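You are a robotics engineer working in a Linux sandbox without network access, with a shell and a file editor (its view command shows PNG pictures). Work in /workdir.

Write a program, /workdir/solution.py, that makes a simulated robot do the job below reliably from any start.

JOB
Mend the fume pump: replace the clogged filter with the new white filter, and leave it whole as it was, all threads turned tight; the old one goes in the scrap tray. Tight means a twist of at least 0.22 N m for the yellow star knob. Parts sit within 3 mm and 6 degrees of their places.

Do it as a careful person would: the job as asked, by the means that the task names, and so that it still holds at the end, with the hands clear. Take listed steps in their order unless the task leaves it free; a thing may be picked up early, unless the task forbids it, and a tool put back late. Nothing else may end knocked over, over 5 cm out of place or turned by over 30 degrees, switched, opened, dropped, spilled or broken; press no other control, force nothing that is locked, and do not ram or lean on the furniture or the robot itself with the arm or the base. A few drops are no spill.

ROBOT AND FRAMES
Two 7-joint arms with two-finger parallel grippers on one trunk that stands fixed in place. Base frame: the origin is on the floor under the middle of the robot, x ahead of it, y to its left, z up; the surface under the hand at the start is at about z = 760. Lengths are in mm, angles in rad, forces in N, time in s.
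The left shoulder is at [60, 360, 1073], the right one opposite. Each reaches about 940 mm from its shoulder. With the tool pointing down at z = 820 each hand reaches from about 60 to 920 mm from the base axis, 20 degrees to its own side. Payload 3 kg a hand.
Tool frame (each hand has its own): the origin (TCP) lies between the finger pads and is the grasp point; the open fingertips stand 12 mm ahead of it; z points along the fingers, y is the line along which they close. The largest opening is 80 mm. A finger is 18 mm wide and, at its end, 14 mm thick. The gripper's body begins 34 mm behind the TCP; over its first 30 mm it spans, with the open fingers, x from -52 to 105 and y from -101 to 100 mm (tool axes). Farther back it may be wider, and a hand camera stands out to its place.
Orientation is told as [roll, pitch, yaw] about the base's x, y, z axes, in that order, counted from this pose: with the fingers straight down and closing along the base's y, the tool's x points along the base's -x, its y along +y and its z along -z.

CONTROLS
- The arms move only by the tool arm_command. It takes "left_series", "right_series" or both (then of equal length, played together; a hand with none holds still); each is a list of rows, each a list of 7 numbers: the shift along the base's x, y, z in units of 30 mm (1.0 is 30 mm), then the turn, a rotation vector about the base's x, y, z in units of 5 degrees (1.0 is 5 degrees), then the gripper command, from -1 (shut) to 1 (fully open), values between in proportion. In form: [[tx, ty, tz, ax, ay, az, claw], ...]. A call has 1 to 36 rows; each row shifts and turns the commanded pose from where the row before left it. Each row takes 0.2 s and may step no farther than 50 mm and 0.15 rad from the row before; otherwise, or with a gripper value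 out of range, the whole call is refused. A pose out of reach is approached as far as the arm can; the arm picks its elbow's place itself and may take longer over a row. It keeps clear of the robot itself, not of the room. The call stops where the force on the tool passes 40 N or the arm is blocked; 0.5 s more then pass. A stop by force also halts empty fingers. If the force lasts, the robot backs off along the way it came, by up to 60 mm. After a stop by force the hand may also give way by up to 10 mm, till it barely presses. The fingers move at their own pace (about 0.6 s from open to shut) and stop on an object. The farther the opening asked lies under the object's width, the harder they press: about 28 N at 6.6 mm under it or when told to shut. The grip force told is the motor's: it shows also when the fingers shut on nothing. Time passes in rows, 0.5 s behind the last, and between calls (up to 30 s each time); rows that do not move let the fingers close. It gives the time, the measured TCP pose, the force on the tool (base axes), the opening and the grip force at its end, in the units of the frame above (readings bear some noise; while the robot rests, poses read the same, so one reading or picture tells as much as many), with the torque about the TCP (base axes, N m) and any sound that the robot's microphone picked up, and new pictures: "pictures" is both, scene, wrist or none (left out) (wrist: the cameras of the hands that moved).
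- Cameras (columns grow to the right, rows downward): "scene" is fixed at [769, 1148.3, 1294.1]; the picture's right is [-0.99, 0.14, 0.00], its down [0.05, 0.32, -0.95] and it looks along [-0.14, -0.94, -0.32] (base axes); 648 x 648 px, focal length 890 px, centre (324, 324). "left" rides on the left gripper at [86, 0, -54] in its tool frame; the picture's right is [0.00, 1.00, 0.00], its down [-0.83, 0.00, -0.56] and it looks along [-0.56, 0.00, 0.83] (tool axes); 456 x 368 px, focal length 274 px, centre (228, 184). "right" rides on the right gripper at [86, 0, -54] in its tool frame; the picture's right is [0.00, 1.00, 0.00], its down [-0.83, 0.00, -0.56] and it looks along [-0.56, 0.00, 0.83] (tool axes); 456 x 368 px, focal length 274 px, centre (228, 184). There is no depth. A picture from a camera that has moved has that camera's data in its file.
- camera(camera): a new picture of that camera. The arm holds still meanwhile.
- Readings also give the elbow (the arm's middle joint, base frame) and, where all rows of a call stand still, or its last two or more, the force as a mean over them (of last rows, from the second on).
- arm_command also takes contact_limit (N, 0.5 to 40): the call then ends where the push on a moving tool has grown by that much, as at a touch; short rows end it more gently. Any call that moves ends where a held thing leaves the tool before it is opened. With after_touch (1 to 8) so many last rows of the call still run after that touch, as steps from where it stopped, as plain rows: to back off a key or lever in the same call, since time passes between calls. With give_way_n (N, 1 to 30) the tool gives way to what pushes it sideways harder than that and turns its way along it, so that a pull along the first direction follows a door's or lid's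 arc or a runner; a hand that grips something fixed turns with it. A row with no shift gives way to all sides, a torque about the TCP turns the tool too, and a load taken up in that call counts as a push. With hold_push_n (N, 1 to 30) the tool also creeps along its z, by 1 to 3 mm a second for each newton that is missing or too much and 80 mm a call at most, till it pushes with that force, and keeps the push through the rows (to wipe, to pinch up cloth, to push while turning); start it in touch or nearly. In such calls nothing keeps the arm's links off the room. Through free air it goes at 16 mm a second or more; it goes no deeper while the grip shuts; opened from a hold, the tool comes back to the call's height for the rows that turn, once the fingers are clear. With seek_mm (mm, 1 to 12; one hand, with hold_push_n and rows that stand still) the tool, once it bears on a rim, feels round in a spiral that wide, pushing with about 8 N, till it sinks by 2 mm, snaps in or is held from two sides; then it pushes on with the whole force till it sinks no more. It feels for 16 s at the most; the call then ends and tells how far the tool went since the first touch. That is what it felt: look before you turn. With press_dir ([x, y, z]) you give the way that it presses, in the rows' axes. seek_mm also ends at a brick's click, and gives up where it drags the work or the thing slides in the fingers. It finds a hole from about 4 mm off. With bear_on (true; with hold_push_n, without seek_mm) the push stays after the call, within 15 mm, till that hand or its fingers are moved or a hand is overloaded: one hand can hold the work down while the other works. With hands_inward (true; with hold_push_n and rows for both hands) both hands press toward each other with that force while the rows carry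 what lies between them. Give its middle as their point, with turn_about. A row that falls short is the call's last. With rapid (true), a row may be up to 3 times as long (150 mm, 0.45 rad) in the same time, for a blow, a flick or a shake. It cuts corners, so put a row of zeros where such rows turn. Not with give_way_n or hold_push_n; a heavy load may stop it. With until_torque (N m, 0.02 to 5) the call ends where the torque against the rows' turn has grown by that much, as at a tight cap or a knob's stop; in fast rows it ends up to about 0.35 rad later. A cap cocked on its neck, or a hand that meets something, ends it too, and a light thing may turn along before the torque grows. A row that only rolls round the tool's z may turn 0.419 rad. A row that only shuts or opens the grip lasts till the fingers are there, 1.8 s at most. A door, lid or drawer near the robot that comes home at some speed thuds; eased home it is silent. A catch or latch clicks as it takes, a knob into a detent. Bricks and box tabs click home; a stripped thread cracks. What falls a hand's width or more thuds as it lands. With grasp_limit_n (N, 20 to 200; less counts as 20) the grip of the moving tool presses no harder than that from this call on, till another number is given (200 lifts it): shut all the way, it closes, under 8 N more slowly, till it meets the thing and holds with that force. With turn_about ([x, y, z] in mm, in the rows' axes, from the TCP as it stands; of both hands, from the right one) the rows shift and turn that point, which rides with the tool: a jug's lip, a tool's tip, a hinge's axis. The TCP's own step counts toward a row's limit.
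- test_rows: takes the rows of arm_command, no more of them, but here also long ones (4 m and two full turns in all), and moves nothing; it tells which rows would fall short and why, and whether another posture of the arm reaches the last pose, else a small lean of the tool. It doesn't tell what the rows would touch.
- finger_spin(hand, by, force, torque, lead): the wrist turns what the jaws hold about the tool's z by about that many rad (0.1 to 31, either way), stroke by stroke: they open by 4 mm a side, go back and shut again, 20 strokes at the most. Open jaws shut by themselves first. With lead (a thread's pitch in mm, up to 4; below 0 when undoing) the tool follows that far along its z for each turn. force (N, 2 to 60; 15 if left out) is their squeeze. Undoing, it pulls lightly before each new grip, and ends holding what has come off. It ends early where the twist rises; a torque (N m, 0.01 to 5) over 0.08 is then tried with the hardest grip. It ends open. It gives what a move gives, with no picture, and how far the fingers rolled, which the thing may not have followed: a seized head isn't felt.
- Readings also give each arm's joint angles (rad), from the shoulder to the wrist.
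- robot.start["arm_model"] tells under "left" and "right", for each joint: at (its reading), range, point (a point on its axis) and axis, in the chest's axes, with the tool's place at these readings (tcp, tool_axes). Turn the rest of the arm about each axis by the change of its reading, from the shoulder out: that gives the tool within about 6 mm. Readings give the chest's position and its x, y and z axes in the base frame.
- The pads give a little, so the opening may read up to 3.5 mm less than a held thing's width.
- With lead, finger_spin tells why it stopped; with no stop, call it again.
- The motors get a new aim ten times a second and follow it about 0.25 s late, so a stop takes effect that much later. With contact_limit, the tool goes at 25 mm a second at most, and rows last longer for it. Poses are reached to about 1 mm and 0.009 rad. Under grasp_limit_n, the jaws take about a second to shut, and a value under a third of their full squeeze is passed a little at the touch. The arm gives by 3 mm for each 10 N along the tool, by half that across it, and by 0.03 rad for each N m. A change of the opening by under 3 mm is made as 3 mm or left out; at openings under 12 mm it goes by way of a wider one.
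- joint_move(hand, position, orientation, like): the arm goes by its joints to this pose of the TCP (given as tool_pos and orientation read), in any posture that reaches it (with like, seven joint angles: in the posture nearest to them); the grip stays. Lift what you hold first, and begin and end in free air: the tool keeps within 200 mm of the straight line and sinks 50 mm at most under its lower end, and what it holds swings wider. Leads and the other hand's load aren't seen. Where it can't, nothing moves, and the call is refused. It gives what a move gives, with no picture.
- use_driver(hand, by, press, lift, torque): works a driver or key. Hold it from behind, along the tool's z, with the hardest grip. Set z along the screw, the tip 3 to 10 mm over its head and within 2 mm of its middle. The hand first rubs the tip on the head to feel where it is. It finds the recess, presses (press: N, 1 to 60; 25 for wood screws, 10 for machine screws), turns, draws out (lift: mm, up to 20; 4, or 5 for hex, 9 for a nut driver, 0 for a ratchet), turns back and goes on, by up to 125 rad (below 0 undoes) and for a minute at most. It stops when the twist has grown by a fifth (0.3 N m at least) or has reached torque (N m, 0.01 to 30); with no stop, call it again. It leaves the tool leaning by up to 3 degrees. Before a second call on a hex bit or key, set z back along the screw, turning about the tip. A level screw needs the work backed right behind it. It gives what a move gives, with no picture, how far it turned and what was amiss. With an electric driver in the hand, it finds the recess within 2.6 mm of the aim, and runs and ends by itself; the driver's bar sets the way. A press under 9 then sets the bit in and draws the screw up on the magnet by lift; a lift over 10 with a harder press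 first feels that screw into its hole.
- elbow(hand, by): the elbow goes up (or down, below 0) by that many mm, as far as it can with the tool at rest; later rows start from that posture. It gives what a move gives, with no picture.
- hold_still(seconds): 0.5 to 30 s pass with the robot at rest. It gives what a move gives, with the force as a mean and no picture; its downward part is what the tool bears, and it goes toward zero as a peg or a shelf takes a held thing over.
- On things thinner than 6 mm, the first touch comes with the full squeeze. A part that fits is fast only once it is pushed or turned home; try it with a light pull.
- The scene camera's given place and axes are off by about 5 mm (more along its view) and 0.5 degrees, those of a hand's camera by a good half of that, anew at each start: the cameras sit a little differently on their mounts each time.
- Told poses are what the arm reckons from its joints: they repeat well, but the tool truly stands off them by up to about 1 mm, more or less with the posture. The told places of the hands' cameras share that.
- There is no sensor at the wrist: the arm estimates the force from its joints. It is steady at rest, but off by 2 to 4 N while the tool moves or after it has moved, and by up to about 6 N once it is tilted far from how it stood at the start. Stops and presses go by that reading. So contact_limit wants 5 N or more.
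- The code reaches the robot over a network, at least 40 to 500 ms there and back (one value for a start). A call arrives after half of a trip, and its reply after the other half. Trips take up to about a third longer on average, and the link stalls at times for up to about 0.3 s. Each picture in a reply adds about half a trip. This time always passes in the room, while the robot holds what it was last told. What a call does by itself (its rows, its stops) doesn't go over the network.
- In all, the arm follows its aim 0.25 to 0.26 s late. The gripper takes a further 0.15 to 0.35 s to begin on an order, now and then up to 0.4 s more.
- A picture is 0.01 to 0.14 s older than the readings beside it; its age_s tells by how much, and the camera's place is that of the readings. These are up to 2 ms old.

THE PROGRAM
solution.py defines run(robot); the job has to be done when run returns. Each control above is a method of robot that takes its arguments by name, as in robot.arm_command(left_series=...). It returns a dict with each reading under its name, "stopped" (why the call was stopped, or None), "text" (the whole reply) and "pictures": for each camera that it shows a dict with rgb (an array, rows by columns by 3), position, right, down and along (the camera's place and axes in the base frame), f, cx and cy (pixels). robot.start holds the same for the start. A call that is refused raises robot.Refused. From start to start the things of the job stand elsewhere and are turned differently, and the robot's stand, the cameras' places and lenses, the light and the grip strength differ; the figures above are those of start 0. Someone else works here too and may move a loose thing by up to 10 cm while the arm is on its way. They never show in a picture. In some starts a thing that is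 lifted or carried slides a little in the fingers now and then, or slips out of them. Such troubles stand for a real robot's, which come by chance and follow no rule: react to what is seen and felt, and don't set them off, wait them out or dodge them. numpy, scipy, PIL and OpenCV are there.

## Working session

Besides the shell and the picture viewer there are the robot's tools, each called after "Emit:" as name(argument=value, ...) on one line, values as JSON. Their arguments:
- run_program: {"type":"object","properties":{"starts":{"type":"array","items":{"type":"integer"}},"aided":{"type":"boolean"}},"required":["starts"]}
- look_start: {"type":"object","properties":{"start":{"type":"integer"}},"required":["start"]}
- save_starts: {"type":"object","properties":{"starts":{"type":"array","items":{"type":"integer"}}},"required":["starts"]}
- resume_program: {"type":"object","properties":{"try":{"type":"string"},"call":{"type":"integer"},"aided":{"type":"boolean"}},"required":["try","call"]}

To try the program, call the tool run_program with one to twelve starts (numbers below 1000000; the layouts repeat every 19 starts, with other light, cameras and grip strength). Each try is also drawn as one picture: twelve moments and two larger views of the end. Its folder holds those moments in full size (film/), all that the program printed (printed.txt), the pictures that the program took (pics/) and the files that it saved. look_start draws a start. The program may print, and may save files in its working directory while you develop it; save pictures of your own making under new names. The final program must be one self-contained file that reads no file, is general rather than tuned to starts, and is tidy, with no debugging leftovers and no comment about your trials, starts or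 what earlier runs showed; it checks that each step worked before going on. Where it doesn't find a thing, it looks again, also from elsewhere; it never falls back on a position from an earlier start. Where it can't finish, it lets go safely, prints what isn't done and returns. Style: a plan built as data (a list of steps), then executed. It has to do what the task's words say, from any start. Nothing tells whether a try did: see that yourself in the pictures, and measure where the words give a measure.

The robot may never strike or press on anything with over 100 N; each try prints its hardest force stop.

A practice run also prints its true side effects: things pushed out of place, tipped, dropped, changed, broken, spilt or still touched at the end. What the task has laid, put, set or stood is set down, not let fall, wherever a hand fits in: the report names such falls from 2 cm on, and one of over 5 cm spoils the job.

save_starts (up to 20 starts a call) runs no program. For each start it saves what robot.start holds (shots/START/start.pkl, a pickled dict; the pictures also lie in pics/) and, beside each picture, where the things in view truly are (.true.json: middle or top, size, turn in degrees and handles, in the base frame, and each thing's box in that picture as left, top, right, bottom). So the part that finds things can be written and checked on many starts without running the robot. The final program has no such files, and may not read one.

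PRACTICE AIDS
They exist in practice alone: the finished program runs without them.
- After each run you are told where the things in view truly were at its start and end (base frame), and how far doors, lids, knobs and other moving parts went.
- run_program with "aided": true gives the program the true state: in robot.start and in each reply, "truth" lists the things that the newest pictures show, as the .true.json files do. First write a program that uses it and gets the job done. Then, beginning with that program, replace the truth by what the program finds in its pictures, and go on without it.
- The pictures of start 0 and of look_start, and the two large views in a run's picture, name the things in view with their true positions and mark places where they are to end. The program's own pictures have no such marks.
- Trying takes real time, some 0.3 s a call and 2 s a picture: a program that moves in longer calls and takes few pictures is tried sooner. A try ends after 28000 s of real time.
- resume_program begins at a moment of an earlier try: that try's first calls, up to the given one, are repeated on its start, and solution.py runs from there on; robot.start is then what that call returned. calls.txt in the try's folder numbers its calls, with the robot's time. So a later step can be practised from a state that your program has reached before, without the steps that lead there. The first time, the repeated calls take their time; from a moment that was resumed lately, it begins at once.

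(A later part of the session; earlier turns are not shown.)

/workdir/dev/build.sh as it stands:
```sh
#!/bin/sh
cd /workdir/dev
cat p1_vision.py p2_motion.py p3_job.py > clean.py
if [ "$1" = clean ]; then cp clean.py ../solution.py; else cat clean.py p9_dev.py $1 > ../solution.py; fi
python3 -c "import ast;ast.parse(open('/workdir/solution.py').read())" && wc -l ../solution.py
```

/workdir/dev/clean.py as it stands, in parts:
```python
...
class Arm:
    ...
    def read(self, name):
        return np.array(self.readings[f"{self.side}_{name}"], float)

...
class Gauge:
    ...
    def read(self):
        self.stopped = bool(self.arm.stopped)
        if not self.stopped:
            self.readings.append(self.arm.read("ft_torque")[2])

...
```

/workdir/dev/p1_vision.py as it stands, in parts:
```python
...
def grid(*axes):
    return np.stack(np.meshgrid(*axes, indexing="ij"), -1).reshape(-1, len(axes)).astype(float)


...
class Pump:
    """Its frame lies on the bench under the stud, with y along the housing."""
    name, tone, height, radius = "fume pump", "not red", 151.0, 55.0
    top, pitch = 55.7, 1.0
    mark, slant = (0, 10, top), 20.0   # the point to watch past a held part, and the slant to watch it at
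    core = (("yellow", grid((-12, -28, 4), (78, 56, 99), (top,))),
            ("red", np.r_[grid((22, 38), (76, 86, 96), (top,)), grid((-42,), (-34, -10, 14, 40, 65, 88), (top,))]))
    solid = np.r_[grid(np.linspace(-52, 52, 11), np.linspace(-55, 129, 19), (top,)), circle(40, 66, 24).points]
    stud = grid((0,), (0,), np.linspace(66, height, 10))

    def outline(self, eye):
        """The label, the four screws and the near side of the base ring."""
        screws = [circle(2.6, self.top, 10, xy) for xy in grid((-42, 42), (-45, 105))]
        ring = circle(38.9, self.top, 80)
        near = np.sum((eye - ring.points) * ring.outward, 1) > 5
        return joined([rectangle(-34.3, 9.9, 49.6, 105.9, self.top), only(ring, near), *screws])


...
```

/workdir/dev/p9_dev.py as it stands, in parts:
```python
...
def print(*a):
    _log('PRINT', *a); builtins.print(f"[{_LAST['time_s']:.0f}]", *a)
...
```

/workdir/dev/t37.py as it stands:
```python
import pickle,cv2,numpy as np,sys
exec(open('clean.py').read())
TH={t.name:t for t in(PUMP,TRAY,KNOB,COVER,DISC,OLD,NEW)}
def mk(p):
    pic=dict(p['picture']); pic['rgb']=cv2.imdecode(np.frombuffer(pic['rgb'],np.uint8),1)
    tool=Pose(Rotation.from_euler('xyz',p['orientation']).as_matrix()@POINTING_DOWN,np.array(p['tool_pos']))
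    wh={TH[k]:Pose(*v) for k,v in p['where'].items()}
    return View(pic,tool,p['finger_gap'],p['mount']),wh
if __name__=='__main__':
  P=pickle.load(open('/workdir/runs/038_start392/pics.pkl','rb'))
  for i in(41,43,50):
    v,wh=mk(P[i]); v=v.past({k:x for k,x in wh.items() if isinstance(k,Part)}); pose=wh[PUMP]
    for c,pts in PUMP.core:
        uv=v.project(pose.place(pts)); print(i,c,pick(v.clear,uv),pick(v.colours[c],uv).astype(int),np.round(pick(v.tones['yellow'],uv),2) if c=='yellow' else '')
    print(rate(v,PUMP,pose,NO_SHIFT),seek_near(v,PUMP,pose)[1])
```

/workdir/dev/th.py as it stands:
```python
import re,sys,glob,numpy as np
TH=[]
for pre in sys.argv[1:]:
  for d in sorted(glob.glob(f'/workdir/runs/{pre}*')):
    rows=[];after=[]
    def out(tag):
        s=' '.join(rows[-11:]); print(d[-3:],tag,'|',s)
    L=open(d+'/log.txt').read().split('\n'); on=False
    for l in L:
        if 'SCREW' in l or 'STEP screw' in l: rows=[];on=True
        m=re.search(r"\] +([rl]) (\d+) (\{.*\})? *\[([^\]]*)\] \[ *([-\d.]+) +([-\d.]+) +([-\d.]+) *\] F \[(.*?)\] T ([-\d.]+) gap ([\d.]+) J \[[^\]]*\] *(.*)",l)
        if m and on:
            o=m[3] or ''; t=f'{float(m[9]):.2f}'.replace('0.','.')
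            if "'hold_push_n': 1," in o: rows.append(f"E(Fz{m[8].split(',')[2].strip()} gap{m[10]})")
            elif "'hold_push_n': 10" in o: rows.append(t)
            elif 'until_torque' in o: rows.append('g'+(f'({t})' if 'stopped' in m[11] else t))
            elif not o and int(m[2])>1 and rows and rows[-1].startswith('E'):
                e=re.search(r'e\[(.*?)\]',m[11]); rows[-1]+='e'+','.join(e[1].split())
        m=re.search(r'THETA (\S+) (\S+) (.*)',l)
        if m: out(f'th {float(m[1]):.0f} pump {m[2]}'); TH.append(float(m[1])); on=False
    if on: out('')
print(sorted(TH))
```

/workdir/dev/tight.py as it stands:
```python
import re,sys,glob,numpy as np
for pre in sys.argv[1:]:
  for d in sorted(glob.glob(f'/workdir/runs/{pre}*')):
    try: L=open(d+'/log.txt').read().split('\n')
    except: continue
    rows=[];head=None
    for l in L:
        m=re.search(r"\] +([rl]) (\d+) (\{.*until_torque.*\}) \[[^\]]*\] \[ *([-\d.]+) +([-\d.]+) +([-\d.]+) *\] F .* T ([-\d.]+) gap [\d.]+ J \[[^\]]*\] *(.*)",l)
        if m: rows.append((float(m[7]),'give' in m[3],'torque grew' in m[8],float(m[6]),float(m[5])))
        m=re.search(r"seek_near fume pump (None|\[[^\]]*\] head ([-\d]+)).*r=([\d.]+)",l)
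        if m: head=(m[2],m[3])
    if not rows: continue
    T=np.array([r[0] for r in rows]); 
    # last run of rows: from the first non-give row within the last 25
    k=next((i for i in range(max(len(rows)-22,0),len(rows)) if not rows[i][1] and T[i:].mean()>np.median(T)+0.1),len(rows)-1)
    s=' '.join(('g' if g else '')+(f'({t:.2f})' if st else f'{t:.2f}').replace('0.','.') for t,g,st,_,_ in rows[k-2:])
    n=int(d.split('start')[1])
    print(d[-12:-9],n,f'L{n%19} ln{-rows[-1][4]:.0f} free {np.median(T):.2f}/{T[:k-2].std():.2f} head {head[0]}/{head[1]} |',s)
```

View /workdir/dev/m.png

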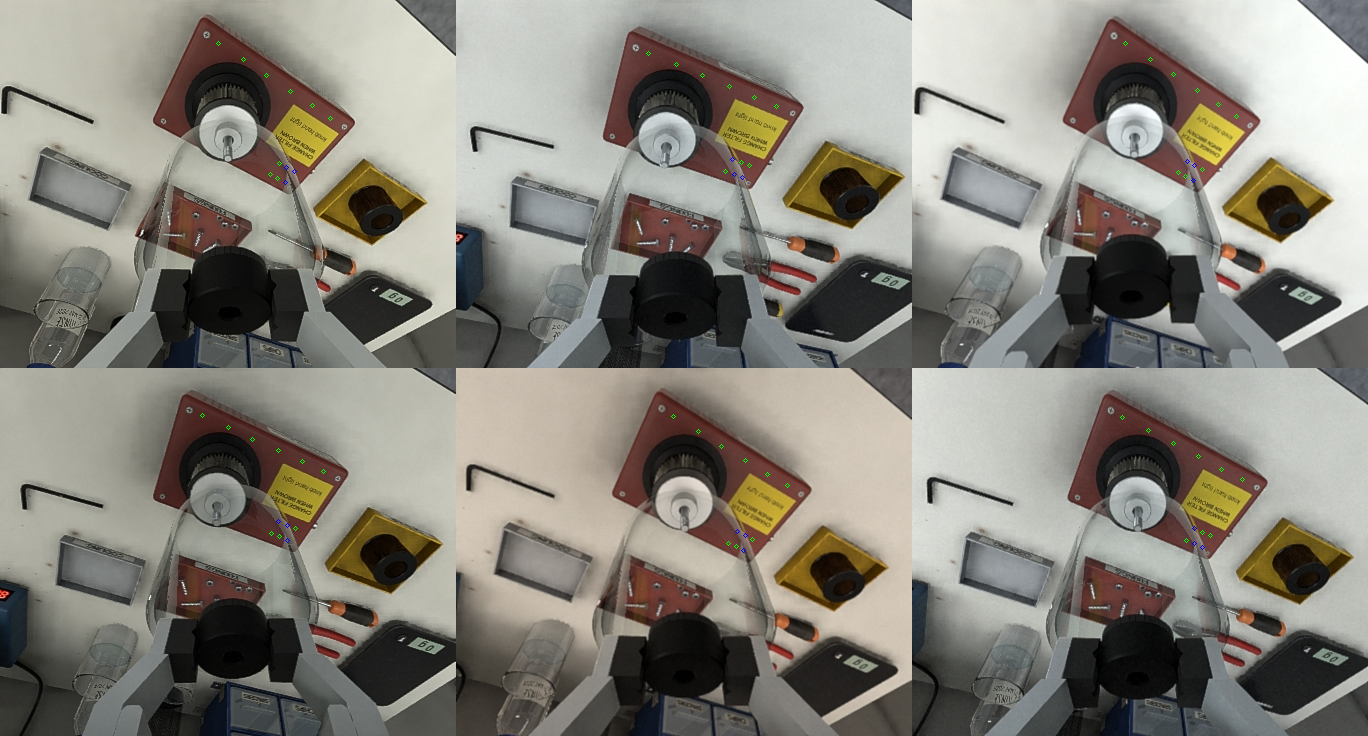

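```bash
cd /workdir/dev; python3 - <<'E'
s=open('p1_vision.py').read()
a='''grid((-42,), (-34, -10, 14, 40, 65, 88), (top,))]))'''
b='''grid((-42,), range(-34, 93, 14), (top,))]))'''
assert a in s
open('p1_vision.py','w').write(s.replace(a,b))
E
./build.sh clean; python3 t37.py | grep -v yellow; python3 t38.py; awk 'length>120' clean.py; python3 -m pyflakes clean.py 2>&1 | head; sed -n 1,60p mock.py
```

```text
1498 ../solution.py
41 red [1 1 1 1 1 1 1 1 1 1 1 1 1 1 1 1] [1 1 1 1 1 1 1 1 1 1 1 1 1 1 1 1] 
[0.55907777] 0.7474515310751785
43 red [1 1 1 1 1 1 1 1 1 1 1 1 1 1 1 1] [1 1 1 1 1 1 1 1 1 1 1 1 1 1 1 1] 
[0.55565181] 0.7431905335261959
50 red [1 1 1 1 1 1 1 1 1 1 1 1 1 1 1 1] [1 1 1 1 1 1 1 1 1 1 1 1 1 1 1 1] 
[0.54330649] 0.7443442568251055
1127
old fail 57 <=.6 5 near 160 [0.25 0.33 0.5  0.5  0.57 0.67 0.67 0.67 0.67 0.67 0.67 0.67]
new fail 9 <=.6 5 near 43 [0.   0.   0.   0.   0.5  0.67 0.69 0.75 0.75 0.77 0.77 0.77]
plus fail 6 <=.6 4 near 42 [0.   0.   0.   0.5  0.69 0.71 0.76 0.77 0.79 0.79 0.79 0.81]
yellow fail 31 <=.6 29 near 31 [0.  0.  0.  0.  0.  0.  0.  0.  0.5 0.5 0.5 0.5]
[[   0.86    0.77    0.79    0.    503.     38.    951.2 ]
 [   0.5     0.      0.      0.    731.     29.   1030.  ]
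 [   0.5     0.      0.5     0.    465.     29.   1029.9 ]
 [   0.33    0.      0.      0.    446.     24.    852.3 ]
 [   1.      0.5     1.      0.    389.     17.   1029.2 ]
 [   0.25    0.      0.      0.    348.     26.    851.8 ]
 [   0.8     0.92    0.92    0.    484.     43.    932.2 ]
 [   1.      1.      1.      0.    484.     14.   1030.5 ]]
[[   0.25    0.      0.      0.    348.     26.    851.8 ]
 [   0.33    0.      0.      0.    446.     24.    852.3 ]
 [   0.5     0.      0.      0.    731.     29.   1030.  ]
 [   0.5     0.      0.5     0.    465.     29.   1029.9 ]
 [   1.      0.67    0.69    1.    408.     39.    950.4 ]
 [   0.83    0.69    0.71    1.    731.     44.    951.  ]
 [   0.78    0.75    0.76    0.5   365.     12.   1030.9 ]
 [   0.8     0.75    0.77    0.5   731.     45.    928.5 ]]
python3.13: No module named pyflakes
import sys, importlib, numpy as np, traceback
sys.path.insert(0,'/workdir/dev')
import clean as S
from clean import *
from util import truth
np.set_printoptions(suppress=True,precision=1,linewidth=200)
class Mock:
    class Refused(Exception): pass
    def __init__(s,stud,filt,verbose=False):
        s.v=verbose; s.t=0; s.calls=0; s.pics=0
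        s.T={'left':upright((472,231),1133)@Pose(POINTING_DOWN,np.zeros(3)),'right':upright((656,-232),1105)@Pose(POINTING_DOWN,np.zeros(3))}
        s.yaw={'left':0.,'right':0.}; s.gap={'left':80.,'right':80.}; s.held={'left':None,'right':None}
        s.W={PUMP:upright(stud,BENCH),TRAY:upright(np.add(stud,(30,245)),BENCH),NEW:upright(filt,BENCH)}
        for p in (OLD,DISC,COVER,KNOB): s.W[p]=upright(stud,BENCH+p.seat,17)
        s.thread=2200.; s.start=s.reply(None,'right'); s.notes=[]
    def reply(s,stopped,h):
        r={'stopped':stopped,'time_s':s.t,'text':'','pictures':{}}
        for k,T in s.T.items():
            sense=1 if k=='right' else -1; az=np.degrees(np.arctan2(T.p[1]+360*sense,T.p[0]-60))
            r.update({k+'_tool_pos':list(T.p),k+'_orientation':list(Rotation.from_matrix(T.R@POINTING_DOWN).as_euler('xyz')),k+'_finger_gap':s.gap[k],k+'_grip_force':0,k+'_force':[0,0,0],
              k+'_ft_torque':[0,0,max(0,s.thread-2200)*0.01+np.random.randn()*0.1+0.05],k+'_joint angles':[0]*6+[np.radians(12-sense*(s.yaw[k]-az))]})
        return r
    def camera(s,camera):
        T=s.T[camera]; s.pics+=1; s.t+=0.5; r=s.reply(None,camera)
        r['pictures'][camera]=dict(rgb=np.full((368,456,3),128,np.uint8),f=274,cx=228,cy=184,position=T.place(CAMERA),right=T.R@[0,1,0],down=T.R@[-.829,0,-.559],along=T.R@[-.559,0,.829]); return r
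    def arm_command(s,pictures,left_series=None,right_series=None,contact_limit=None,until_torque=None,**kw):
        h='left' if left_series else 'right'; rows=np.array(left_series or right_series); assert 1<=len(rows)<=36; s.calls+=1; s.t+=0.8; stopped=None; th0=s.thread
        for row in rows:
            w=np.radians(row[3:6]*5); d=row[:3]*30; T=s.T[h]; a=np.linalg.norm(w)
            assert np.linalg.norm(d)<=50 and -1<=row[6]<=1 and (a<=0.15 or (a<=0.419 and abs(w@T.R[:,2])/a>0.9999)),(row,a)
            s.t+=0.2 if not contact_limit else max(0.2,np.linalg.norm(d)/25)
            g=(row[6]+1)*40
            if s.held[h] and g>s.held[h][0].grip_width:
                p=s.held[h][0]; s.held[h]=None; s.t+=0.8
                if s.v: print('release',p.name,s.W[p].p,round(s.yaw[h]))
            if not s.held[h]:
                for p in (KNOB,COVER,DISC,OLD,NEW):
                    if g<p.grip_width and np.linalg.norm(s.W[p].place(p.grip_height*UP)-T.p)<3:
                        s.held[h]=(p,T.inverse()@s.W[p]); s.t+=0.8
                        if s.v: print('grip',h,p.name,T.p,round(s.yaw[h]),round(180-T.tilt))
                        if not (p is KNOB and s.W[p].p[2]>800): s.notes.append(f"{p.name.split()[-1][:2]}{h[0]}({T.p[0]-s.W[PUMP].p[0]:.0f},{T.p[1]-s.W[PUMP].p[1]:.0f})y{s.yaw[h]:.0f}l{180-T.tilt:.0f}")
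            s.gap[h]=s.held[h][0].grip_width if s.held[h] else g
            N=Pose(Rotation.from_rotvec(w).as_matrix()@T.R,T.p+d); dy=np.degrees(w[2])
            if s.held[h]:
                p,ih=s.held[h]; P=N@ih; on=apart(P.p,s.W[PUMP].p)<3
                floor=BENCH+(p.seat if on else 2*(apart(P.p,s.W[TRAY].p)<30))
                if p is KNOB and on:
                    floor=BENCH+141+6.1-s.thread/360
                    if P.p[2]<floor+1.2: s.thread=max(0,s.thread-dy)
                    if s.thread>0 and P.p[2]>floor+2.5: assert contact_limit; stopped='touch'; break
                    if until_torque and s.thread>max(2200,th0)+45: dy+=s.thread-2245; s.thread=2245; N=Pose(turn(UP,dy)@T.R,N.p); stopped='torque'
                    if kw.get('give_way_n') or kw.get('hold_push_n'): N=N.shifted((BENCH+141+6.1-s.thread/360-P.p[2])*UP); P=N@ih; floor=-1
                if P.p[2]<floor-0.01 and (contact_limit or p is not KNOB or not on): assert contact_limit,(p.name,P.p); N=N.shifted((floor-P.p[2])*UP); stopped='touch'
                s.W[p]=N@ih
            s.T[h]=N; s.yaw[h]+=dy
            sh=np.array([60,360*(1 if h=='left' else -1),1073]); wr=N.p-207*N.R[:,2]
            if np.hypot(apart(wr,sh)-88,wr[2]-1073)>719: print('OUT OF REACH',h,N.p,s.yaw[h])
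            if stopped: break
        return s.camera(h) if pictures=='wrist' else s.reply(stopped,h)
def patch(m):
```

```bash
cd /workdir/dev; timeout 500 python3 mock.py 2>&1 | tail -25; cmp clean.py ../solution.py && echo same; cp clean.py final_039.py
```

```text
same
```

```bash
cd /workdir/dev; sed -n 60,200p mock.py; cat margins.py | head -20
```

```text
def patch(m):
    def vis(view,thing): return pick(view.clear,view.project(m.W[thing].place(thing.core[0][1]))).mean()>0.3
    def near(view,thing,pose,radius=10): return (copy.deepcopy(m.W[thing]),0.8) if vis(view,thing) and apart(pose.p,m.W[thing].p)<radius else (None,0)
    def wide(view,thing,rests,allowed): return (copy.deepcopy(m.W[thing]),0.8) if vis(view[0],thing) and allowed(m.W[thing].p[None])[0] else (None,0)
    def bench(view):
        pl=grid(np.arange(300,1000,5),np.arange(-800,100,5),(BENCH,)); r=pl-m.W[PUMP].p
        room=np.minimum.reduce([r[:,0]+150,110-r[:,0],r[:,1]+700,-55-r[:,1],apart(pl,m.W[NEW].p)-40]); return np.c_[pl[:,:2],room][room>12]
    S.seek_near,S.seek_wide,S.seek_held,S.free_bench=near,wide,lambda v,p,e:(copy.deepcopy(m.W[p]),0.8),bench
    S.calibrate=lambda s:(np.zeros(6),s[0][2])
if __name__=='__main__':
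    for i in map(int,sys.argv[1:]):
        T=truth(i); m=Mock(T['yellow star knob']['centre'][:2],T['white filter']['centre'][:2],len(sys.argv)==2); patch(m)
        try: S.run(m)
        except Exception: traceback.print_exc()
        print(i,m.W[PUMP].p[:2],f't={m.t:.0f} calls={m.calls} pics={m.pics} tq={(m.thread-2200)*.01:.2f}',' '.join(m.notes[3:]))
import re,sys,glob,collections,numpy as np
R=collections.defaultdict(list); ev=[]
for pat in sys.argv[1:]:
  for f in sorted(glob.glob(f'/workdir/runs/{pat}*/log.txt')):
    run=f.split('/')[-2].replace('_start',':'); step=''; slipped=False
    for l in open(f):
        if 'STEP' in l: step=l.split('STEP ')[1].strip()
        if 'slipped' in l: slipped=True
        m=re.search(r'\] (seek_\w+) ([a-z ]+?) (\[|None).*r=([\d.-]+)',l)
        if m:
            R[m[1],m[2]].append((float(m[4]),run+'@'+l[1:l.index('.')]))
            if m[1]=='seek_fallen': ev.append(run+(' slip ' if slipped else ' MOVED? ')+l.strip()[:100]); 
        if 'seek_mm' in l: ev.append(run+' SEEK '+step)
        if 'UNWIND' in l: ev.append(run+' unwind')
for k,v in sorted(R.items()):
    v.sort(); print(k[0][5:],k[1],len(v),f'med {np.median([a for a,_ in v]):.2f}',' '.join(f'{a}({b})' for a,b in v[:4]))
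print('\n'.join(ev))
```

```bash
cd /workdir/dev; timeout 550 python3 mock.py 0 3 9 10 11 2>&1 | tail -25
```

```text
The pump is mended.
0 [735.  20.] t=543 calls=254 pics=40 tq=0.68 fir(-54,-176)y18l30 dir(-90,-295)y8l0 cor(-55,-455)y-7l0 knr(10,-295)y7l0
The pump is mended.
3 [585.  20.] t=536 calls=251 pics=40 tq=0.56 fir(-96,-115)y32l30 dir(50,-230)y15l0 cor(15,-405)y-3l0 knr(-35,-240)y16l0
The pump is mended.
9 [785.  20.] t=788 calls=320 pics=40 tq=0.56 fir(-1,-122)y60l30 dir(50,-240)y-40l15 cor(15,-410)y-2l15 knr(-45,-250)y11l15
The pump is mended.
10 [785. -80.] t=537 calls=248 pics=40 tq=0.52 fir(-93,-177)y9l30 dir(30,-155)y69l0 cor(-50,-420)y-12l0 knr(15,-260)y2l0
The pump is mended.
11 [635. -80.] t=546 calls=256 pics=40 tq=0.64 fir(6,-136)y54l30 dir(50,-255)y2l0 cor(15,-420)y-13l0 knr(-50,-260)y2l0
```

Emit:
run_program(starts=[398,399,400,401,402,403,404,405,406,407,409,788], aided=false)

```text
start 398: the program ran to its end; ended at 597 s after 253 calls; force stops 0; side effects: none; picture: runs/039_start398/film.png
truly, at the start (base frame, mm): white filter middle [657.0, -217.0, 782.0], turned 6.0 degrees; clamp disc middle [735.0, 20.0, 877.0], turned -90.0 degrees; clear cover middle [735.0, 20.0, 861.0], turned -90.0 degrees; yellow star knob middle [735.0, 20.0, 912.0], turned -90.0 degrees; clogged filter middle [735.0, 20.0, 848.0], turned -90.0 degrees; scrap tray top [765.0, 265.0, 762.0], turned -90.0 degrees; fume pump middle [735.0, 57.0, 836.0], turned -90.0 degrees
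truly, at the end (base frame, mm): white filter middle [735.0, 19.0, 848.0], turned 21.0 degrees; clamp disc middle [735.0, 19.0, 877.0], turned -83.0 degrees; clear cover middle [736.0, 20.0, 860.0], turned -91.0 degrees; yellow star knob middle [735.0, 19.0, 912.0], turned 13.0 degrees; clogged filter middle [763.0, 265.0, 784.0], turned -71.0 degrees; scrap tray top [765.0, 265.0, 762.0], turned -90.0 degrees
truly, parts that move: cell tester button slides from 0 (shut) to 7 (open) mm: -0 at the start, -0 to -0 on the way, -0 at the end; parts scale tare button slides from 0 (shut) to 2 (open) mm: -0 at the start, -0 to -0 on the way, -0 at the end; cell tester contact slides from 0 (shut) to 7 (open) mm: -0 at the start, -0 to -0 on the way, -0 at the end; reflow plate dial turns from 0 (shut) to 120 (open) degrees: 0 at the start, 0 to 0 on the way, 0 at the end
The pump is mended.

start 399: the program ran to its end; ended at 657 s after 259 calls; force stops 0; side effects: none; picture: runs/039_start399/film.png
truly, at the start (base frame, mm): white filter middle [681.0, -156.0, 782.0], turned 121.0 degrees; clamp disc middle [735.0, 20.0, 877.0], turned -90.0 degrees; clear cover middle [735.0, 20.0, 861.0], turned -90.0 degrees; yellow star knob middle [735.0, 20.0, 912.0], turned -90.0 degrees; clogged filter middle [735.0, 20.0, 848.0], turned -90.0 degrees; scrap tray top [765.0, 265.0, 762.0], turned -90.0 degrees; scrap tray middle [765.0, 265.0, 770.0], turned -90.0 degrees; fume pump middle [735.0, 57.0, 836.0], turned -90.0 degrees; marker pen middle [865.0, -300.0, 769.0], turned -94.0 degrees; cross screwdriver middle [875.0, 260.0, 772.0], turned -87.0 degrees; hex key middle [865.0, -140.0, 762.0], turned -85.0 degrees
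truly, at the end (base frame, mm): white filter middle [736.0, 18.0, 848.0], turned 131.0 degrees; clear cover middle [736.0, 18.0, 860.0], turned -91.0 degrees; clogged filter middle [763.0, 266.0, 784.0], turned -71.0 degrees; scrap tray top [765.0, 265.0, 762.0], turned -90.0 degrees
truly, parts that move: cell tester button slides from 0 (shut) to 7 (open) mm: -0 at the start, -0 to -0 on the way, -0 at the end; parts scale tare button slides from 0 (shut) to 2 (open) mm: -0 at the start, -0 to -0 on the way, -0 at the end; reflow plate dial turns from 0 (shut) to 120 (open) degrees: 0 at the start, 0 to 0 on the way, 0 at the end
The pump is mended.

start 400: the program ran to its end; ended at 619 s after 253 calls; force stops 0; side effects: none; picture: runs/039_start400/film.png
truly, at the start (base frame, mm): white filter middle [564.0, -106.0, 782.0], turned 4.0 degrees; clamp disc middle [635.0, 20.0, 877.0], turned -90.0 degrees; clear cover middle [635.0, 20.0, 861.0], turned -90.0 degrees; yellow star knob middle [635.0, 20.0, 912.0], turned -90.0 degrees; clogged filter middle [635.0, 20.0, 848.0], turned -90.0 degrees; scrap tray top [665.0, 265.0, 762.0], turned -90.0 degrees; scrap tray middle [665.0, 265.0, 770.0], turned -90.0 degrees; marker pen middle [765.0, -300.0, 769.0], turned -94.0 degrees; hex key middle [765.0, -140.0, 762.0], turned -85.0 degrees; cross screwdriver middle [775.0, 260.0, 772.0], turned -87.0 degrees; parts scale tare button middle [784.0, 405.0, 779.0], slid to -0.0 (shut 0.0, open 2.0); fume pump middle [635.0, 57.0, 836.0], turned -90.0 degrees; pasted lamp board middle [830.0, -280.0, 762.0], turned -98.0 degrees
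truly, at the end (base frame, mm): white filter middle [635.0, 19.0, 848.0], turned 11.0 degrees; clamp disc middle [635.0, 20.0, 877.0], turned -81.0 degrees; clear cover middle [635.0, 20.0, 860.0], turned -92.0 degrees; yellow star knob middle [635.0, 19.0, 912.0], turned 21.0 degrees; clogged filter middle [664.0, 266.0, 784.0], turned -68.0 degrees; scrap tray top [665.0, 265.0, 762.0], turned -90.0 degrees
truly, parts that move: parts scale tare button slides from 0 (shut) to 2 (open) mm: -0 at the start, -0 to -0 on the way, -0 at the end; cell tester button slides from 0 (shut) to 7 (open) mm: -0 at the start, -0 to -0 on the way, -0 at the end; reflow plate dial turns from 0 (shut) to 120 (open) degrees: 0 at the start, 0 to 0 on the way, 0 at the end; cell tester contact slides from 0 (shut) to 7 (open) mm: -0 at the start, -0 to -0 on the way, -0 at the end
The pump is mended.

start 401: the program ran to its end; ended at 605 s after 279 calls; force stops 0; side effects: none; picture: runs/039_start401/film.png
truly, at the start (base frame, mm): white filter middle [783.0, -186.0, 782.0], turned -103.0 degrees; clamp disc middle [735.0, -30.0, 877.0], turned -90.0 degrees; clear cover middle [735.0, -30.0, 861.0], turned -90.0 degrees; yellow star knob middle [735.0, -30.0, 912.0], turned -90.0 degrees; clogged filter middle [735.0, -30.0, 848.0], turned -90.0 degrees; scrap tray top [765.0, 215.0, 762.0], turned -90.0 degrees; scrap tray middle [765.0, 215.0, 770.0], turned -90.0 degrees; fume pump middle [735.0, 7.0, 836.0], turned -90.0 degrees
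truly, at the end (base frame, mm): white filter middle [735.0, -31.0, 848.0], turned -111.0 degrees; clamp disc middle [735.0, -31.0, 877.0], turned -145.0 degrees; clear cover middle [736.0, -31.0, 860.0], turned -91.0 degrees; yellow star knob middle [735.0, -31.0, 912.0], turned -21.0 degrees; clogged filter middle [762.0, 215.0, 784.0], turned -68.0 degrees; scrap tray top [766.0, 215.0, 762.0], turned -90.0 degrees
truly, parts that move: cell tester button slides from 0 (shut) to 7 (open) mm: -0 at the start, -0 to -0 on the way, -0 at the end; parts scale tare button slides from 0 (shut) to 2 (open) mm: -0 at the start, -0 to -0 on the way, -0 at the end; reflow plate dial turns from 0 (shut) to 120 (open) degrees: 0 at the start, 0 to 0 on the way, 0 at the end; cell tester contact slides from 0 (shut) to 7 (open) mm: -0 at the start, -0 to -0 on the way, -0 at the end
Trouble with the step 'set the clamp disc aside': the clamp disc has slipped out of the fingers.
Trouble with the step 'put the clamp disc back': the clamp disc has slipped out of the fingers.
The pump is mended.

start 402: the program ran to its end; ended at 653 s after 257 calls; force stops 0; side effects: none; picture: runs/039_start402/film.png
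truly, at the start (base frame, mm): white filter middle [489.0, -95.0, 782.0], turned 102.0 degrees; clamp disc middle [585.0, 20.0, 877.0], turned -90.0 degrees; clear cover middle [585.0, 20.0, 861.0], turned -90.0 degrees; yellow star knob middle [585.0, 20.0, 912.0], turned -90.0 degrees; clogged filter middle [585.0, 20.0, 848.0], turned -90.0 degrees; scrap tray top [615.0, 265.0, 762.0], turned -90.0 degrees; magnifying glass middle [930.0, -60.0, 1129.0], turned -90.0 degrees; safety goggles middle [1010.0, -280.0, 1157.0], turned -90.0 degrees; scrap tray middle [615.0, 265.0, 770.0], turned -90.0 degrees; cross screwdriver middle [725.0, 260.0, 772.0], turned -87.0 degrees; parts scale tare button middle [734.0, 405.0, 779.0], slid to -0.0 (shut 0.0, open 2.0); fume pump middle [585.0, 57.0, 836.0], turned -90.0 degrees; hex key middle [715.0, -140.0, 762.0], turned -85.0 degrees; pliers middle [792.0, 270.0, 768.0], turned -96.0 degrees; marker pen middle [715.0, -300.0, 769.0], turned -94.0 degrees; nut middle [747.0, 131.0, 765.0], turned -90.0 degrees
truly, at the end (base frame, mm): white filter middle [586.0, 19.0, 848.0], turned 106.0 degrees; clamp disc middle [586.0, 19.0, 877.0], turned -30.0 degrees; clear cover middle [586.0, 20.0, 860.0], turned -90.0 degrees; yellow star knob middle [586.0, 19.0, 912.0], turned 8.0 degrees; clogged filter middle [613.0, 266.0, 784.0], turned -52.0 degrees; scrap tray top [615.0, 265.0, 762.0], turned -90.0 degrees; scrap tray middle [615.0, 265.0, 770.0], turned -90.0 degrees; parts scale tare button middle [734.0, 405.0, 779.0], slid to -0.0 (shut 0.0, open 2.0); aa battery middle [736.0, -516.0, 767.0], turned -104.0 degrees
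truly, parts that move: parts scale tare button slides from 0 (shut) to 2 (open) mm: -0 at the start, -0 to -0 on the way, -0 at the end; reflow plate dial turns from 0 (shut) to 120 (open) degrees: 0 at the start, 0 to 0 on the way, 0 at the end; cell tester button slides from 0 (shut) to 7 (open) mm: -0 at the start, -0 to -0 on the way, -0 at the end; cell tester contact slides from 0 (shut) to 7 (open) mm: -0 at the start, -0 to -0 on the way, -0 at the end
Trouble with the step 'put the clogged filter in the scrap tray': the clogged filter has slipped out of the fingers.
The pump is mended.

start 403: the program ran to its end; ended at 547 s after 256 calls; force stops 0; side effects: none; picture: runs/039_start403/film.png
truly, at the start (base frame, mm): white filter middle [657.0, -131.0, 782.0], turned 168.0 degrees; clamp disc middle [735.0, 20.0, 877.0], turned -90.0 degrees; clear cover middle [735.0, 20.0, 861.0], turned -90.0 degrees; yellow star knob middle [735.0, 20.0, 912.0], turned -90.0 degrees; clogged filter middle [735.0, 20.0, 848.0], turned -90.0 degrees; scrap tray top [765.0, 265.0, 762.0], turned -90.0 degrees; fume pump middle [735.0, 57.0, 836.0], turned -90.0 degrees; scrap tray middle [765.0, 265.0, 770.0], turned -90.0 degrees; hex key middle [865.0, -140.0, 762.0], turned -85.0 degrees
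truly, at the end (base frame, mm): white filter middle [735.0, 18.0, 848.0], turned 174.0 degrees; clamp disc middle [736.0, 18.0, 877.0], turned -129.0 degrees; clear cover middle [736.0, 19.0, 860.0], turned -92.0 degrees; yellow star knob middle [736.0, 18.0, 912.0], turned 22.0 degrees; clogged filter middle [764.0, 265.0, 784.0], turned -71.0 degrees; scrap tray top [766.0, 265.0, 762.0], turned -90.0 degrees
truly, parts that move: cell tester button slides from 0 (shut) to 7 (open) mm: -0 at the start, -0 to -0 on the way, -0 at the end; parts scale tare button slides from 0 (shut) to 2 (open) mm: -0 at the start, -0 to -0 on the way, -0 at the end; reflow plate dial turns from 0 (shut) to 120 (open) degrees: 0 at the start, 0 to 0 on the way, 0 at the end; cell tester contact slides from 0 (shut) to 7 (open) mm: -0 at the start, -0 to -0 on the way, -0 at the end
The pump is mended.

start 404: the program ran to its end; ended at 541 s after 252 calls; force stops 0; side effects: none; picture: runs/039_start404/film.png
truly, at the start (base frame, mm): white filter middle [817.0, -163.0, 782.0], turned -50.0 degrees; clamp disc middle [735.0, 20.0, 877.0], turned -90.0 degrees; clear cover middle [735.0, 20.0, 861.0], turned -90.0 degrees; yellow star knob middle [735.0, 20.0, 912.0], turned -90.0 degrees; clogged filter middle [735.0, 20.0, 848.0], turned -90.0 degrees; scrap tray top [765.0, 265.0, 762.0], turned -90.0 degrees; scrap tray middle [765.0, 265.0, 770.0], turned -90.0 degrees; fume pump middle [735.0, 57.0, 836.0], turned -90.0 degrees
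truly, at the end (base frame, mm): white filter middle [736.0, 19.0, 848.0], turned -36.0 degrees; clamp disc middle [736.0, 19.0, 877.0], turned -84.0 degrees; clear cover middle [736.0, 19.0, 860.0], turned -84.0 degrees; yellow star knob middle [736.0, 19.0, 912.0], turned 18.0 degrees; clogged filter middle [764.0, 266.0, 784.0], turned -70.0 degrees; scrap tray top [765.0, 265.0, 762.0], turned -90.0 degrees
truly, parts that move: cell tester button slides from 0 (shut) to 7 (open) mm: -0 at the start, -0 to -0 on the way, -0 at the end; parts scale tare button slides from 0 (shut) to 2 (open) mm: -0 at the start, -0 to -0 on the way, -0 at the end; reflow plate dial turns from 0 (shut) to 120 (open) degrees: 0 at the start, 0 to 0 on the way, 0 at the end; cell tester contact slides from 0 (shut) to 7 (open) mm: -0 at the start, -0 to -0 on the way, -0 at the end
The pump is mended.

start 405: the program ran to its end; ended at 598 s after 264 calls; force stops 0; side effects: none; picture: runs/039_start405/film.png
truly, at the start (base frame, mm): white filter middle [729.0, -105.0, 782.0], turned 22.0 degrees; clamp disc middle [735.0, 20.0, 877.0], turned -90.0 degrees; clear cover middle [735.0, 20.0, 861.0], turned -90.0 degrees; yellow star knob middle [735.0, 20.0, 912.0], turned -90.0 degrees; clogged filter middle [735.0, 20.0, 848.0], turned -90.0 degrees; scrap tray top [765.0, 265.0, 762.0], turned -90.0 degrees; fume pump middle [735.0, 57.0, 836.0], turned -90.0 degrees
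truly, at the end (base frame, mm): white filter middle [737.0, 18.0, 848.0], turned 27.0 degrees; clamp disc middle [737.0, 18.0, 877.0], turned -34.0 degrees; clear cover middle [737.0, 17.0, 860.0], turned -89.0 degrees; yellow star knob middle [736.0, 17.0, 912.0], turned 13.0 degrees; clogged filter middle [763.0, 265.0, 784.0], turned -71.0 degrees; scrap tray top [765.0, 265.0, 762.0], turned -90.0 degrees
truly, parts that move: cell tester button slides from 0 (shut) to 7 (open) mm: -0 at the start, -0 to -0 on the way, -0 at the end; parts scale tare button slides from 0 (shut) to 2 (open) mm: -0 at the start, -0 to -0 on the way, -0 at the end; reflow plate dial turns from 0 (shut) to 120 (open) degrees: 0 at the start, 0 to 0 on the way, 0 at the end; cell tester contact slides from 0 (shut) to 7 (open) mm: -0 at the start, -0 to -0 on the way, -0 at the end
The pump is mended.

start 406: the program ran to its end; ended at 658 s after 260 calls; force stops 0; side effects: none; picture: runs/039_start406/film.png
truly, at the start (base frame, mm): white filter middle [658.0, -251.0, 782.0], turned 43.0 degrees; clamp disc middle [635.0, 20.0, 877.0], turned -90.0 degrees; clear cover middle [635.0, 20.0, 861.0], turned -90.0 degrees; yellow star knob middle [635.0, 20.0, 912.0], turned -90.0 degrees; clogged filter middle [635.0, 20.0, 848.0], turned -90.0 degrees; scrap tray top [665.0, 265.0, 762.0], turned -90.0 degrees; scrap tray middle [665.0, 265.0, 770.0], turned -90.0 degrees; marker pen middle [765.0, -300.0, 769.0], turned -94.0 degrees; hex key middle [765.0, -140.0, 762.0], turned -85.0 degrees; cross screwdriver middle [775.0, 260.0, 772.0], turned -87.0 degrees; parts scale tare button middle [784.0, 405.0, 779.0], slid to -0.0 (shut 0.0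, open 2.0); pasted lamp board middle [830.0, -280.0, 762.0], turned -98.0 degrees; fume pump middle [635.0, 57.0, 836.0], turned -90.0 degrees; pliers middle [842.0, 270.0, 768.0], turned -96.0 degrees; magnifying glass middle [980.0, -60.0, 1129.0], turned -90.0 degrees
truly, at the end (base frame, mm): white filter middle [634.0, 19.0, 848.0], turned 74.0 degrees; clamp disc middle [634.0, 19.0, 877.0], turned -79.0 degrees; clear cover middle [634.0, 19.0, 860.0], turned -91.0 degrees; yellow star knob middle [634.0, 19.0, 912.0], turned -16.0 degrees; clogged filter middle [662.0, 266.0, 784.0], turned -68.0 degrees; scrap tray top [665.0, 265.0, 762.0], turned -90.0 degrees
truly, parts that move: parts scale tare button slides from 0 (shut) to 2 (open) mm: -0 at the start, -0 to -0 on the way, -0 at the end; cell tester button slides from 0 (shut) to 7 (open) mm: -0 at the start, -0 to -0 on the way, -0 at the end; cell tester contact slides from 0 (shut) to 7 (open) mm: -0 at the start, -0 to -0 on the way, -0 at the end; reflow plate dial turns from 0 (shut) to 120 (open) degrees: 0 at the start, 0 to 0 on the way, 0 at the end
Trouble with the step 'fit the new filter': the white filter has slipped out of the fingers.
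The pump is mended.

start 407: the program ran to its end; ended at 596 s after 260 calls; force stops 0; side effects: none; picture: runs/039_start407/film.png
truly, at the start (base frame, mm): white filter middle [733.0, -190.0, 782.0], turned 110.0 degrees; clamp disc middle [685.0, 20.0, 877.0], turned -90.0 degrees; clear cover middle [685.0, 20.0, 861.0], turned -90.0 degrees; yellow star knob middle [685.0, 20.0, 912.0], turned -90.0 degrees; clogged filter middle [685.0, 20.0, 848.0], turned -90.0 degrees; scrap tray top [715.0, 265.0, 762.0], turned -90.0 degrees; scrap tray middle [715.0, 265.0, 770.0], turned -90.0 degrees; cross screwdriver middle [825.0, 260.0, 772.0], turned -87.0 degrees; parts scale tare button middle [834.0, 405.0, 779.0], slid to -0.0 (shut 0.0, open 2.0); fume pump middle [685.0, 57.0, 836.0], turned -90.0 degrees; magnifying glass middle [1030.0, -60.0, 1129.0], turned -90.0 degrees; sticky notes middle [1040.0, 340.0, 1125.0], turned -90.0 degrees
truly, at the end (base frame, mm): white filter middle [685.0, 20.0, 848.0], turned 117.0 degrees; clamp disc middle [685.0, 19.0, 877.0], turned -88.0 degrees; clear cover middle [685.0, 19.0, 860.0], turned -90.0 degrees; yellow star knob middle [685.0, 19.0, 912.0], turned 19.0 degrees; clogged filter middle [713.0, 265.0, 784.0], turned -70.0 degrees; scrap tray top [715.0, 265.0, 762.0], turned -90.0 degrees
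truly, parts that move: parts scale tare button slides from 0 (shut) to 2 (open) mm: -0 at the start, -0 to -0 on the way, -0 at the end; cell tester button slides from 0 (shut) to 7 (open) mm: -0 at the start, -0 to -0 on the way, -0 at the end; reflow plate dial turns from 0 (shut) to 120 (open) degrees: 0 at the start, 0 to 0 on the way, 0 at the end; cell tester contact slides from 0 (shut) to 7 (open) mm: -0 at the start, -0 to -0 on the way, -0 at the end
The pump is mended.

start 409: the program ran to its end; ended at 676 s after 256 calls; force stops 0; side effects: none; picture: runs/039_start409/film.png
truly, at the start (base frame, mm): white filter middle [692.0, -257.0, 782.0], turned -141.0 degrees; clamp disc middle [785.0, -80.0, 877.0], turned -90.0 degrees; clear cover middle [785.0, -80.0, 861.0], turned -90.0 degrees; yellow star knob middle [785.0, -80.0, 912.0], turned -90.0 degrees; clogged filter middle [785.0, -80.0, 848.0], turned -90.0 degrees; scrap tray top [815.0, 165.0, 762.0], turned -90.0 degrees; scrap tray middle [815.0, 165.0, 770.0], turned -90.0 degrees; fume pump middle [785.0, -43.0, 836.0], turned -90.0 degrees
truly, at the end (base frame, mm): white filter middle [785.0, -81.0, 848.0], turned -129.0 degrees; clamp disc middle [786.0, -81.0, 877.0], turned -91.0 degrees; clear cover middle [786.0, -81.0, 860.0], turned -90.0 degrees; clogged filter middle [813.0, 165.0, 784.0], turned -68.0 degrees; scrap tray top [815.0, 165.0, 762.0], turned -90.0 degrees
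truly, parts that move: cell tester button slides from 0 (shut) to 7 (open) mm: -0 at the start, -0 to -0 on the way, -0 at the end; parts scale tare button slides from 0 (shut) to 2 (open) mm: -0 at the start, -0 to -0 on the way, -0 at the end; reflow plate dial turns from 0 (shut) to 120 (open) degrees: 0 at the start, 0 to 0 on the way, 0 at the end; cell tester contact slides from 0 (shut) to 7 (open) mm: -0 at the start, -0 to -0 on the way, -0 at the end
The pump is mended.

start 788: the program ran to its end; ended at 799 s after 333 calls; force stops 0; side effects: none; picture: runs/039_start788/film.png
truly, at the start (base frame, mm): white filter middle [784.0, -102.0, 782.0], turned -153.0 degrees; clamp disc middle [785.0, 20.0, 877.0], turned -90.0 degrees; clear cover middle [785.0, 20.0, 861.0], turned -90.0 degrees; yellow star knob middle [785.0, 20.0, 912.0], turned -90.0 degrees; clogged filter middle [785.0, 20.0, 848.0], turned -90.0 degrees; scrap tray top [815.0, 265.0, 762.0], turned -90.0 degrees; scrap tray middle [815.0, 265.0, 770.0], turned -90.0 degrees; fume pump middle [785.0, 57.0, 836.0], turned -90.0 degrees
truly, at the end (base frame, mm): white filter middle [786.0, 15.0, 848.0], turned -150.0 degrees; clamp disc middle [785.0, 15.0, 877.0], turned 0.0 degrees; clear cover middle [785.0, 15.0, 860.0], turned -92.0 degrees; yellow star knob middle [785.0, 15.0, 912.0], turned -47.0 degrees; clogged filter middle [812.0, 265.0, 784.0], turned -83.0 degrees; scrap tray top [815.0, 265.0, 762.0], turned -90.0 degrees
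truly, parts that move: cell tester button slides from 0 (shut) to 7 (open) mm: -0 at the start, -0 to -0 on the way, -0 at the end; parts scale tare button slides from 0 (shut) to 2 (open) mm: -0 at the start, -0 to -0 on the way, -0 at the end; reflow plate dial turns from 0 (shut) to 120 (open) degrees: 0 at the start, 0 to 0 on the way, 0 at the end; cell tester contact slides from 0 (shut) to 7 (open) mm: -0 at the start, -0 to -0 on the way, -0 at the end
Trouble with the step 'put the clogged filter in the scrap tray': the clogged filter has slipped out of the fingers.
The pump is mended.
```

```bash
cd /workdir; grep -n "THETA" -B12 -A3 dev/p9_dev.py | head -60; ls runs/039_start401 runs/039_start401/pics | head -30; tail -22 runs/039_start401/calls.txt | cut -c1-260
```

```text
runs/039_start401:
calls.txt
film
film.png
pics
printed.txt
solution.py

runs/039_start401/pics:
000_left.json
000_left.png
000_right.json
000_right.png
000_scene.json
000_scene.png
003_right.json
003_right.png
006_right.json
006_right.png
009_right.json
009_right.png
012_right.json
012_right.png
015_right.json
015_right.png
019_left.json
019_left.png
023_right.json
023_right.png
026_right.json
258 575.8 s arm_command
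259 576.8 s arm_command
260 577.7 s arm_command
261 579.9 s arm_command
262 581.0 s arm_command
263 584.0 s arm_command
264 585.5 s arm_command
265 586.6 s arm_command
266 587.6 s arm_command
267 588.8 s arm_command
268 589.8 s arm_command
269 590.7 s arm_command
270 592.1 s arm_command
271 593.0 s arm_command
272 594.0 s arm_command
273 595.0 s arm_command
274 595.9 s arm_command
275 598.1 s arm_command
276 599.7 s arm_command
277 600.6 s arm_command
278 601.4 s arm_command
279 605.2 s arm_command
```

```bash
cd /workdir; python3 - <<'E'
import glob,cv2,numpy as np
T=[]
for s in (399,409,401,406,788,402):
    f=sorted(glob.glob(f'runs/039_start{s}/pics/*.png'))[-1]
    im=cv2.imread(f); cv2.putText(im,str(s),(8,24),0,0.8,(0,0,255),2); T.append(im); print(f)
cv2.imwrite('dev/m.png',np.vstack([np.hstack(T[:3]),np.hstack(T[3:])]))
E
```

```text
runs/039_start399/pics/304_right.png
runs/039_start409/pics/300_right.png
runs/039_start401/pics/320_right.png
runs/039_start406/pics/303_right.png
runs/039_start788/pics/382_right.png
runs/039_start402/pics/300_right.png
```

View /workdir/dev/m.png

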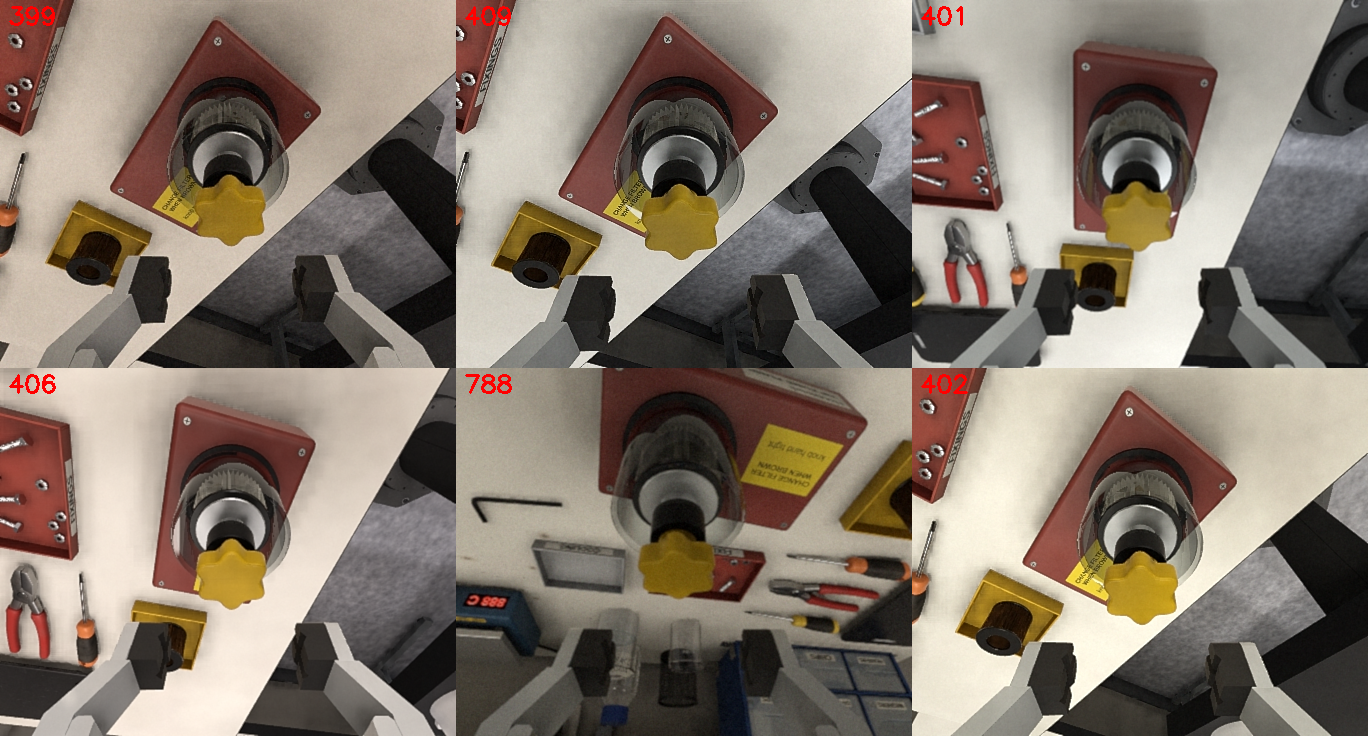

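```bash
cd /workdir/dev; grep -ln THETA *.py; grep -n "THETA" -B25 -A5 tight.py | head -90; cat probe.py | head -60; python3 th.py 038
```

```text
probe.py
th.py

def _probe(job, knob):
    rng = np.random.default_rng(int(np.asarray(job.arms[0].robot.start['pictures']['scene']['rgb'], int).sum()))
    for cycle in range(3):
        arm = job.take(knob, job.seat(knob))
        low, high = job.stroke_range(arm, job.knob_lean(arm))
        job.unwound = 0.0; want = rng.uniform(150, 330)
        while job.unwound < want - 3:
            job.regrip(arm, low); job.stroke(arm, min(high - arm.stance.yaw, want - job.unwound))
        _log('SCREW'); job.screw_on(knob)
        k, p = _TRUTH.get(KNOB.name, {}), _TRUTH.get('fume pump', {})
        _log('THETA', -wrap(k['yaw'] - p['yaw']), p['yaw'], k['centre'])
PLAN = [PLAN[0], _step(Step('probe', _probe, KNOB))]
386  | g.26 .35 .41 .44 .53 .53 .57 .54 .81 .74 E(Fz1.8 gap30.7)e-2.,-1.6,-0.1e-0.5,0.2,0.
387  | E(Fz0.7 gap30.6)e-0.4,-0.3,-0.2 g.15 g.25 .30 .58 .39 .56 .51 .76 .91 E(Fz2.9 gap30.6)e-0.4,-0.4,-0.5e-0.7,-0.8,-0.2
388  | .09 g.06 E(Fz1.4 gap30.5)e-1.4,-0.5,-2.1 g.07 g.23 .15 .42 .57 .59 .66 E(Fz0.8 gap31.0)e-1.2,-1.,-1.8e-1.4,0.9,0.6
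390  | -.11 g.03 g-.12 E(Fz0.9 gap30.6)e-0.,-0.4,-0.5 g.08 g.03 g.44 .59 .81 .81 E(Fz0.3 gap30.8)e-0.4,-0.,0.1e-0.7,-0.4,0.3
391  | .23 g.40 .67 .51 .61 .58 .51 .83 .63 .93 E(Fz1.5 gap30.7)e0.1,-0.7,-0.4e-1.2,-0.8,0.9
392  | g-.06 g-.01 E(Fz1.2 gap30.6)e-0.3,0.1,0.3 g.19 .10 g.26 .43 .59 .66 .70 E(Fz0.0 gap30.6)e-0.8,-0.2,0.1e0.4,-0.,-0.7
393  | .01 g.17 E(Fz1.2 gap30.6)e-2.6,-1.,-1.9 g-.05 g.23 .38 .50 .65 .53 .56 E(Fz-0.6 gap31.2)e-1.1,-1.1,-2.4e-0.5,-1.2,-0.5
394  | .30 .32 .28 .41 .53 .52 .52 .75 .70 .62 E(Fz2.6 gap31.1)e0.,0.8,-0.1e0.2,-0.1,-0.2
395  | .35 .40 .40 .26 .28 .49 .56 .69 .55 .62 E(Fz0.2 gap30.7)e-0.6,0.2,-0.2e-0.4,-0.5,1.7
396  | g.05 E(Fz2.2 gap30.6)e-0.,-0.5,-0.1 g(-.07) .10 g.13 g.31 .64 .48 .75 .56 E(Fz0.1 gap31.2)e0.2,0.,0.6e-0.4,-0.7,-0.5
397  | .30 .09 .35 .39 .43 .30 .42 .70 .52 .85 E(Fz0.8 gap30.8)e0.2,-0.1,0.3e-0.1,-1.,0.7
503  | .21 .21 g.09 E(Fz0.8 gap30.9)e-0.5,-0.3,-0.9 g.17 g.36 .60 .66 .60 .78 E(Fz-0.2 gap30.9)e0.1,-0.1,-0.7e-0.6,1.1,0.5
[]
```

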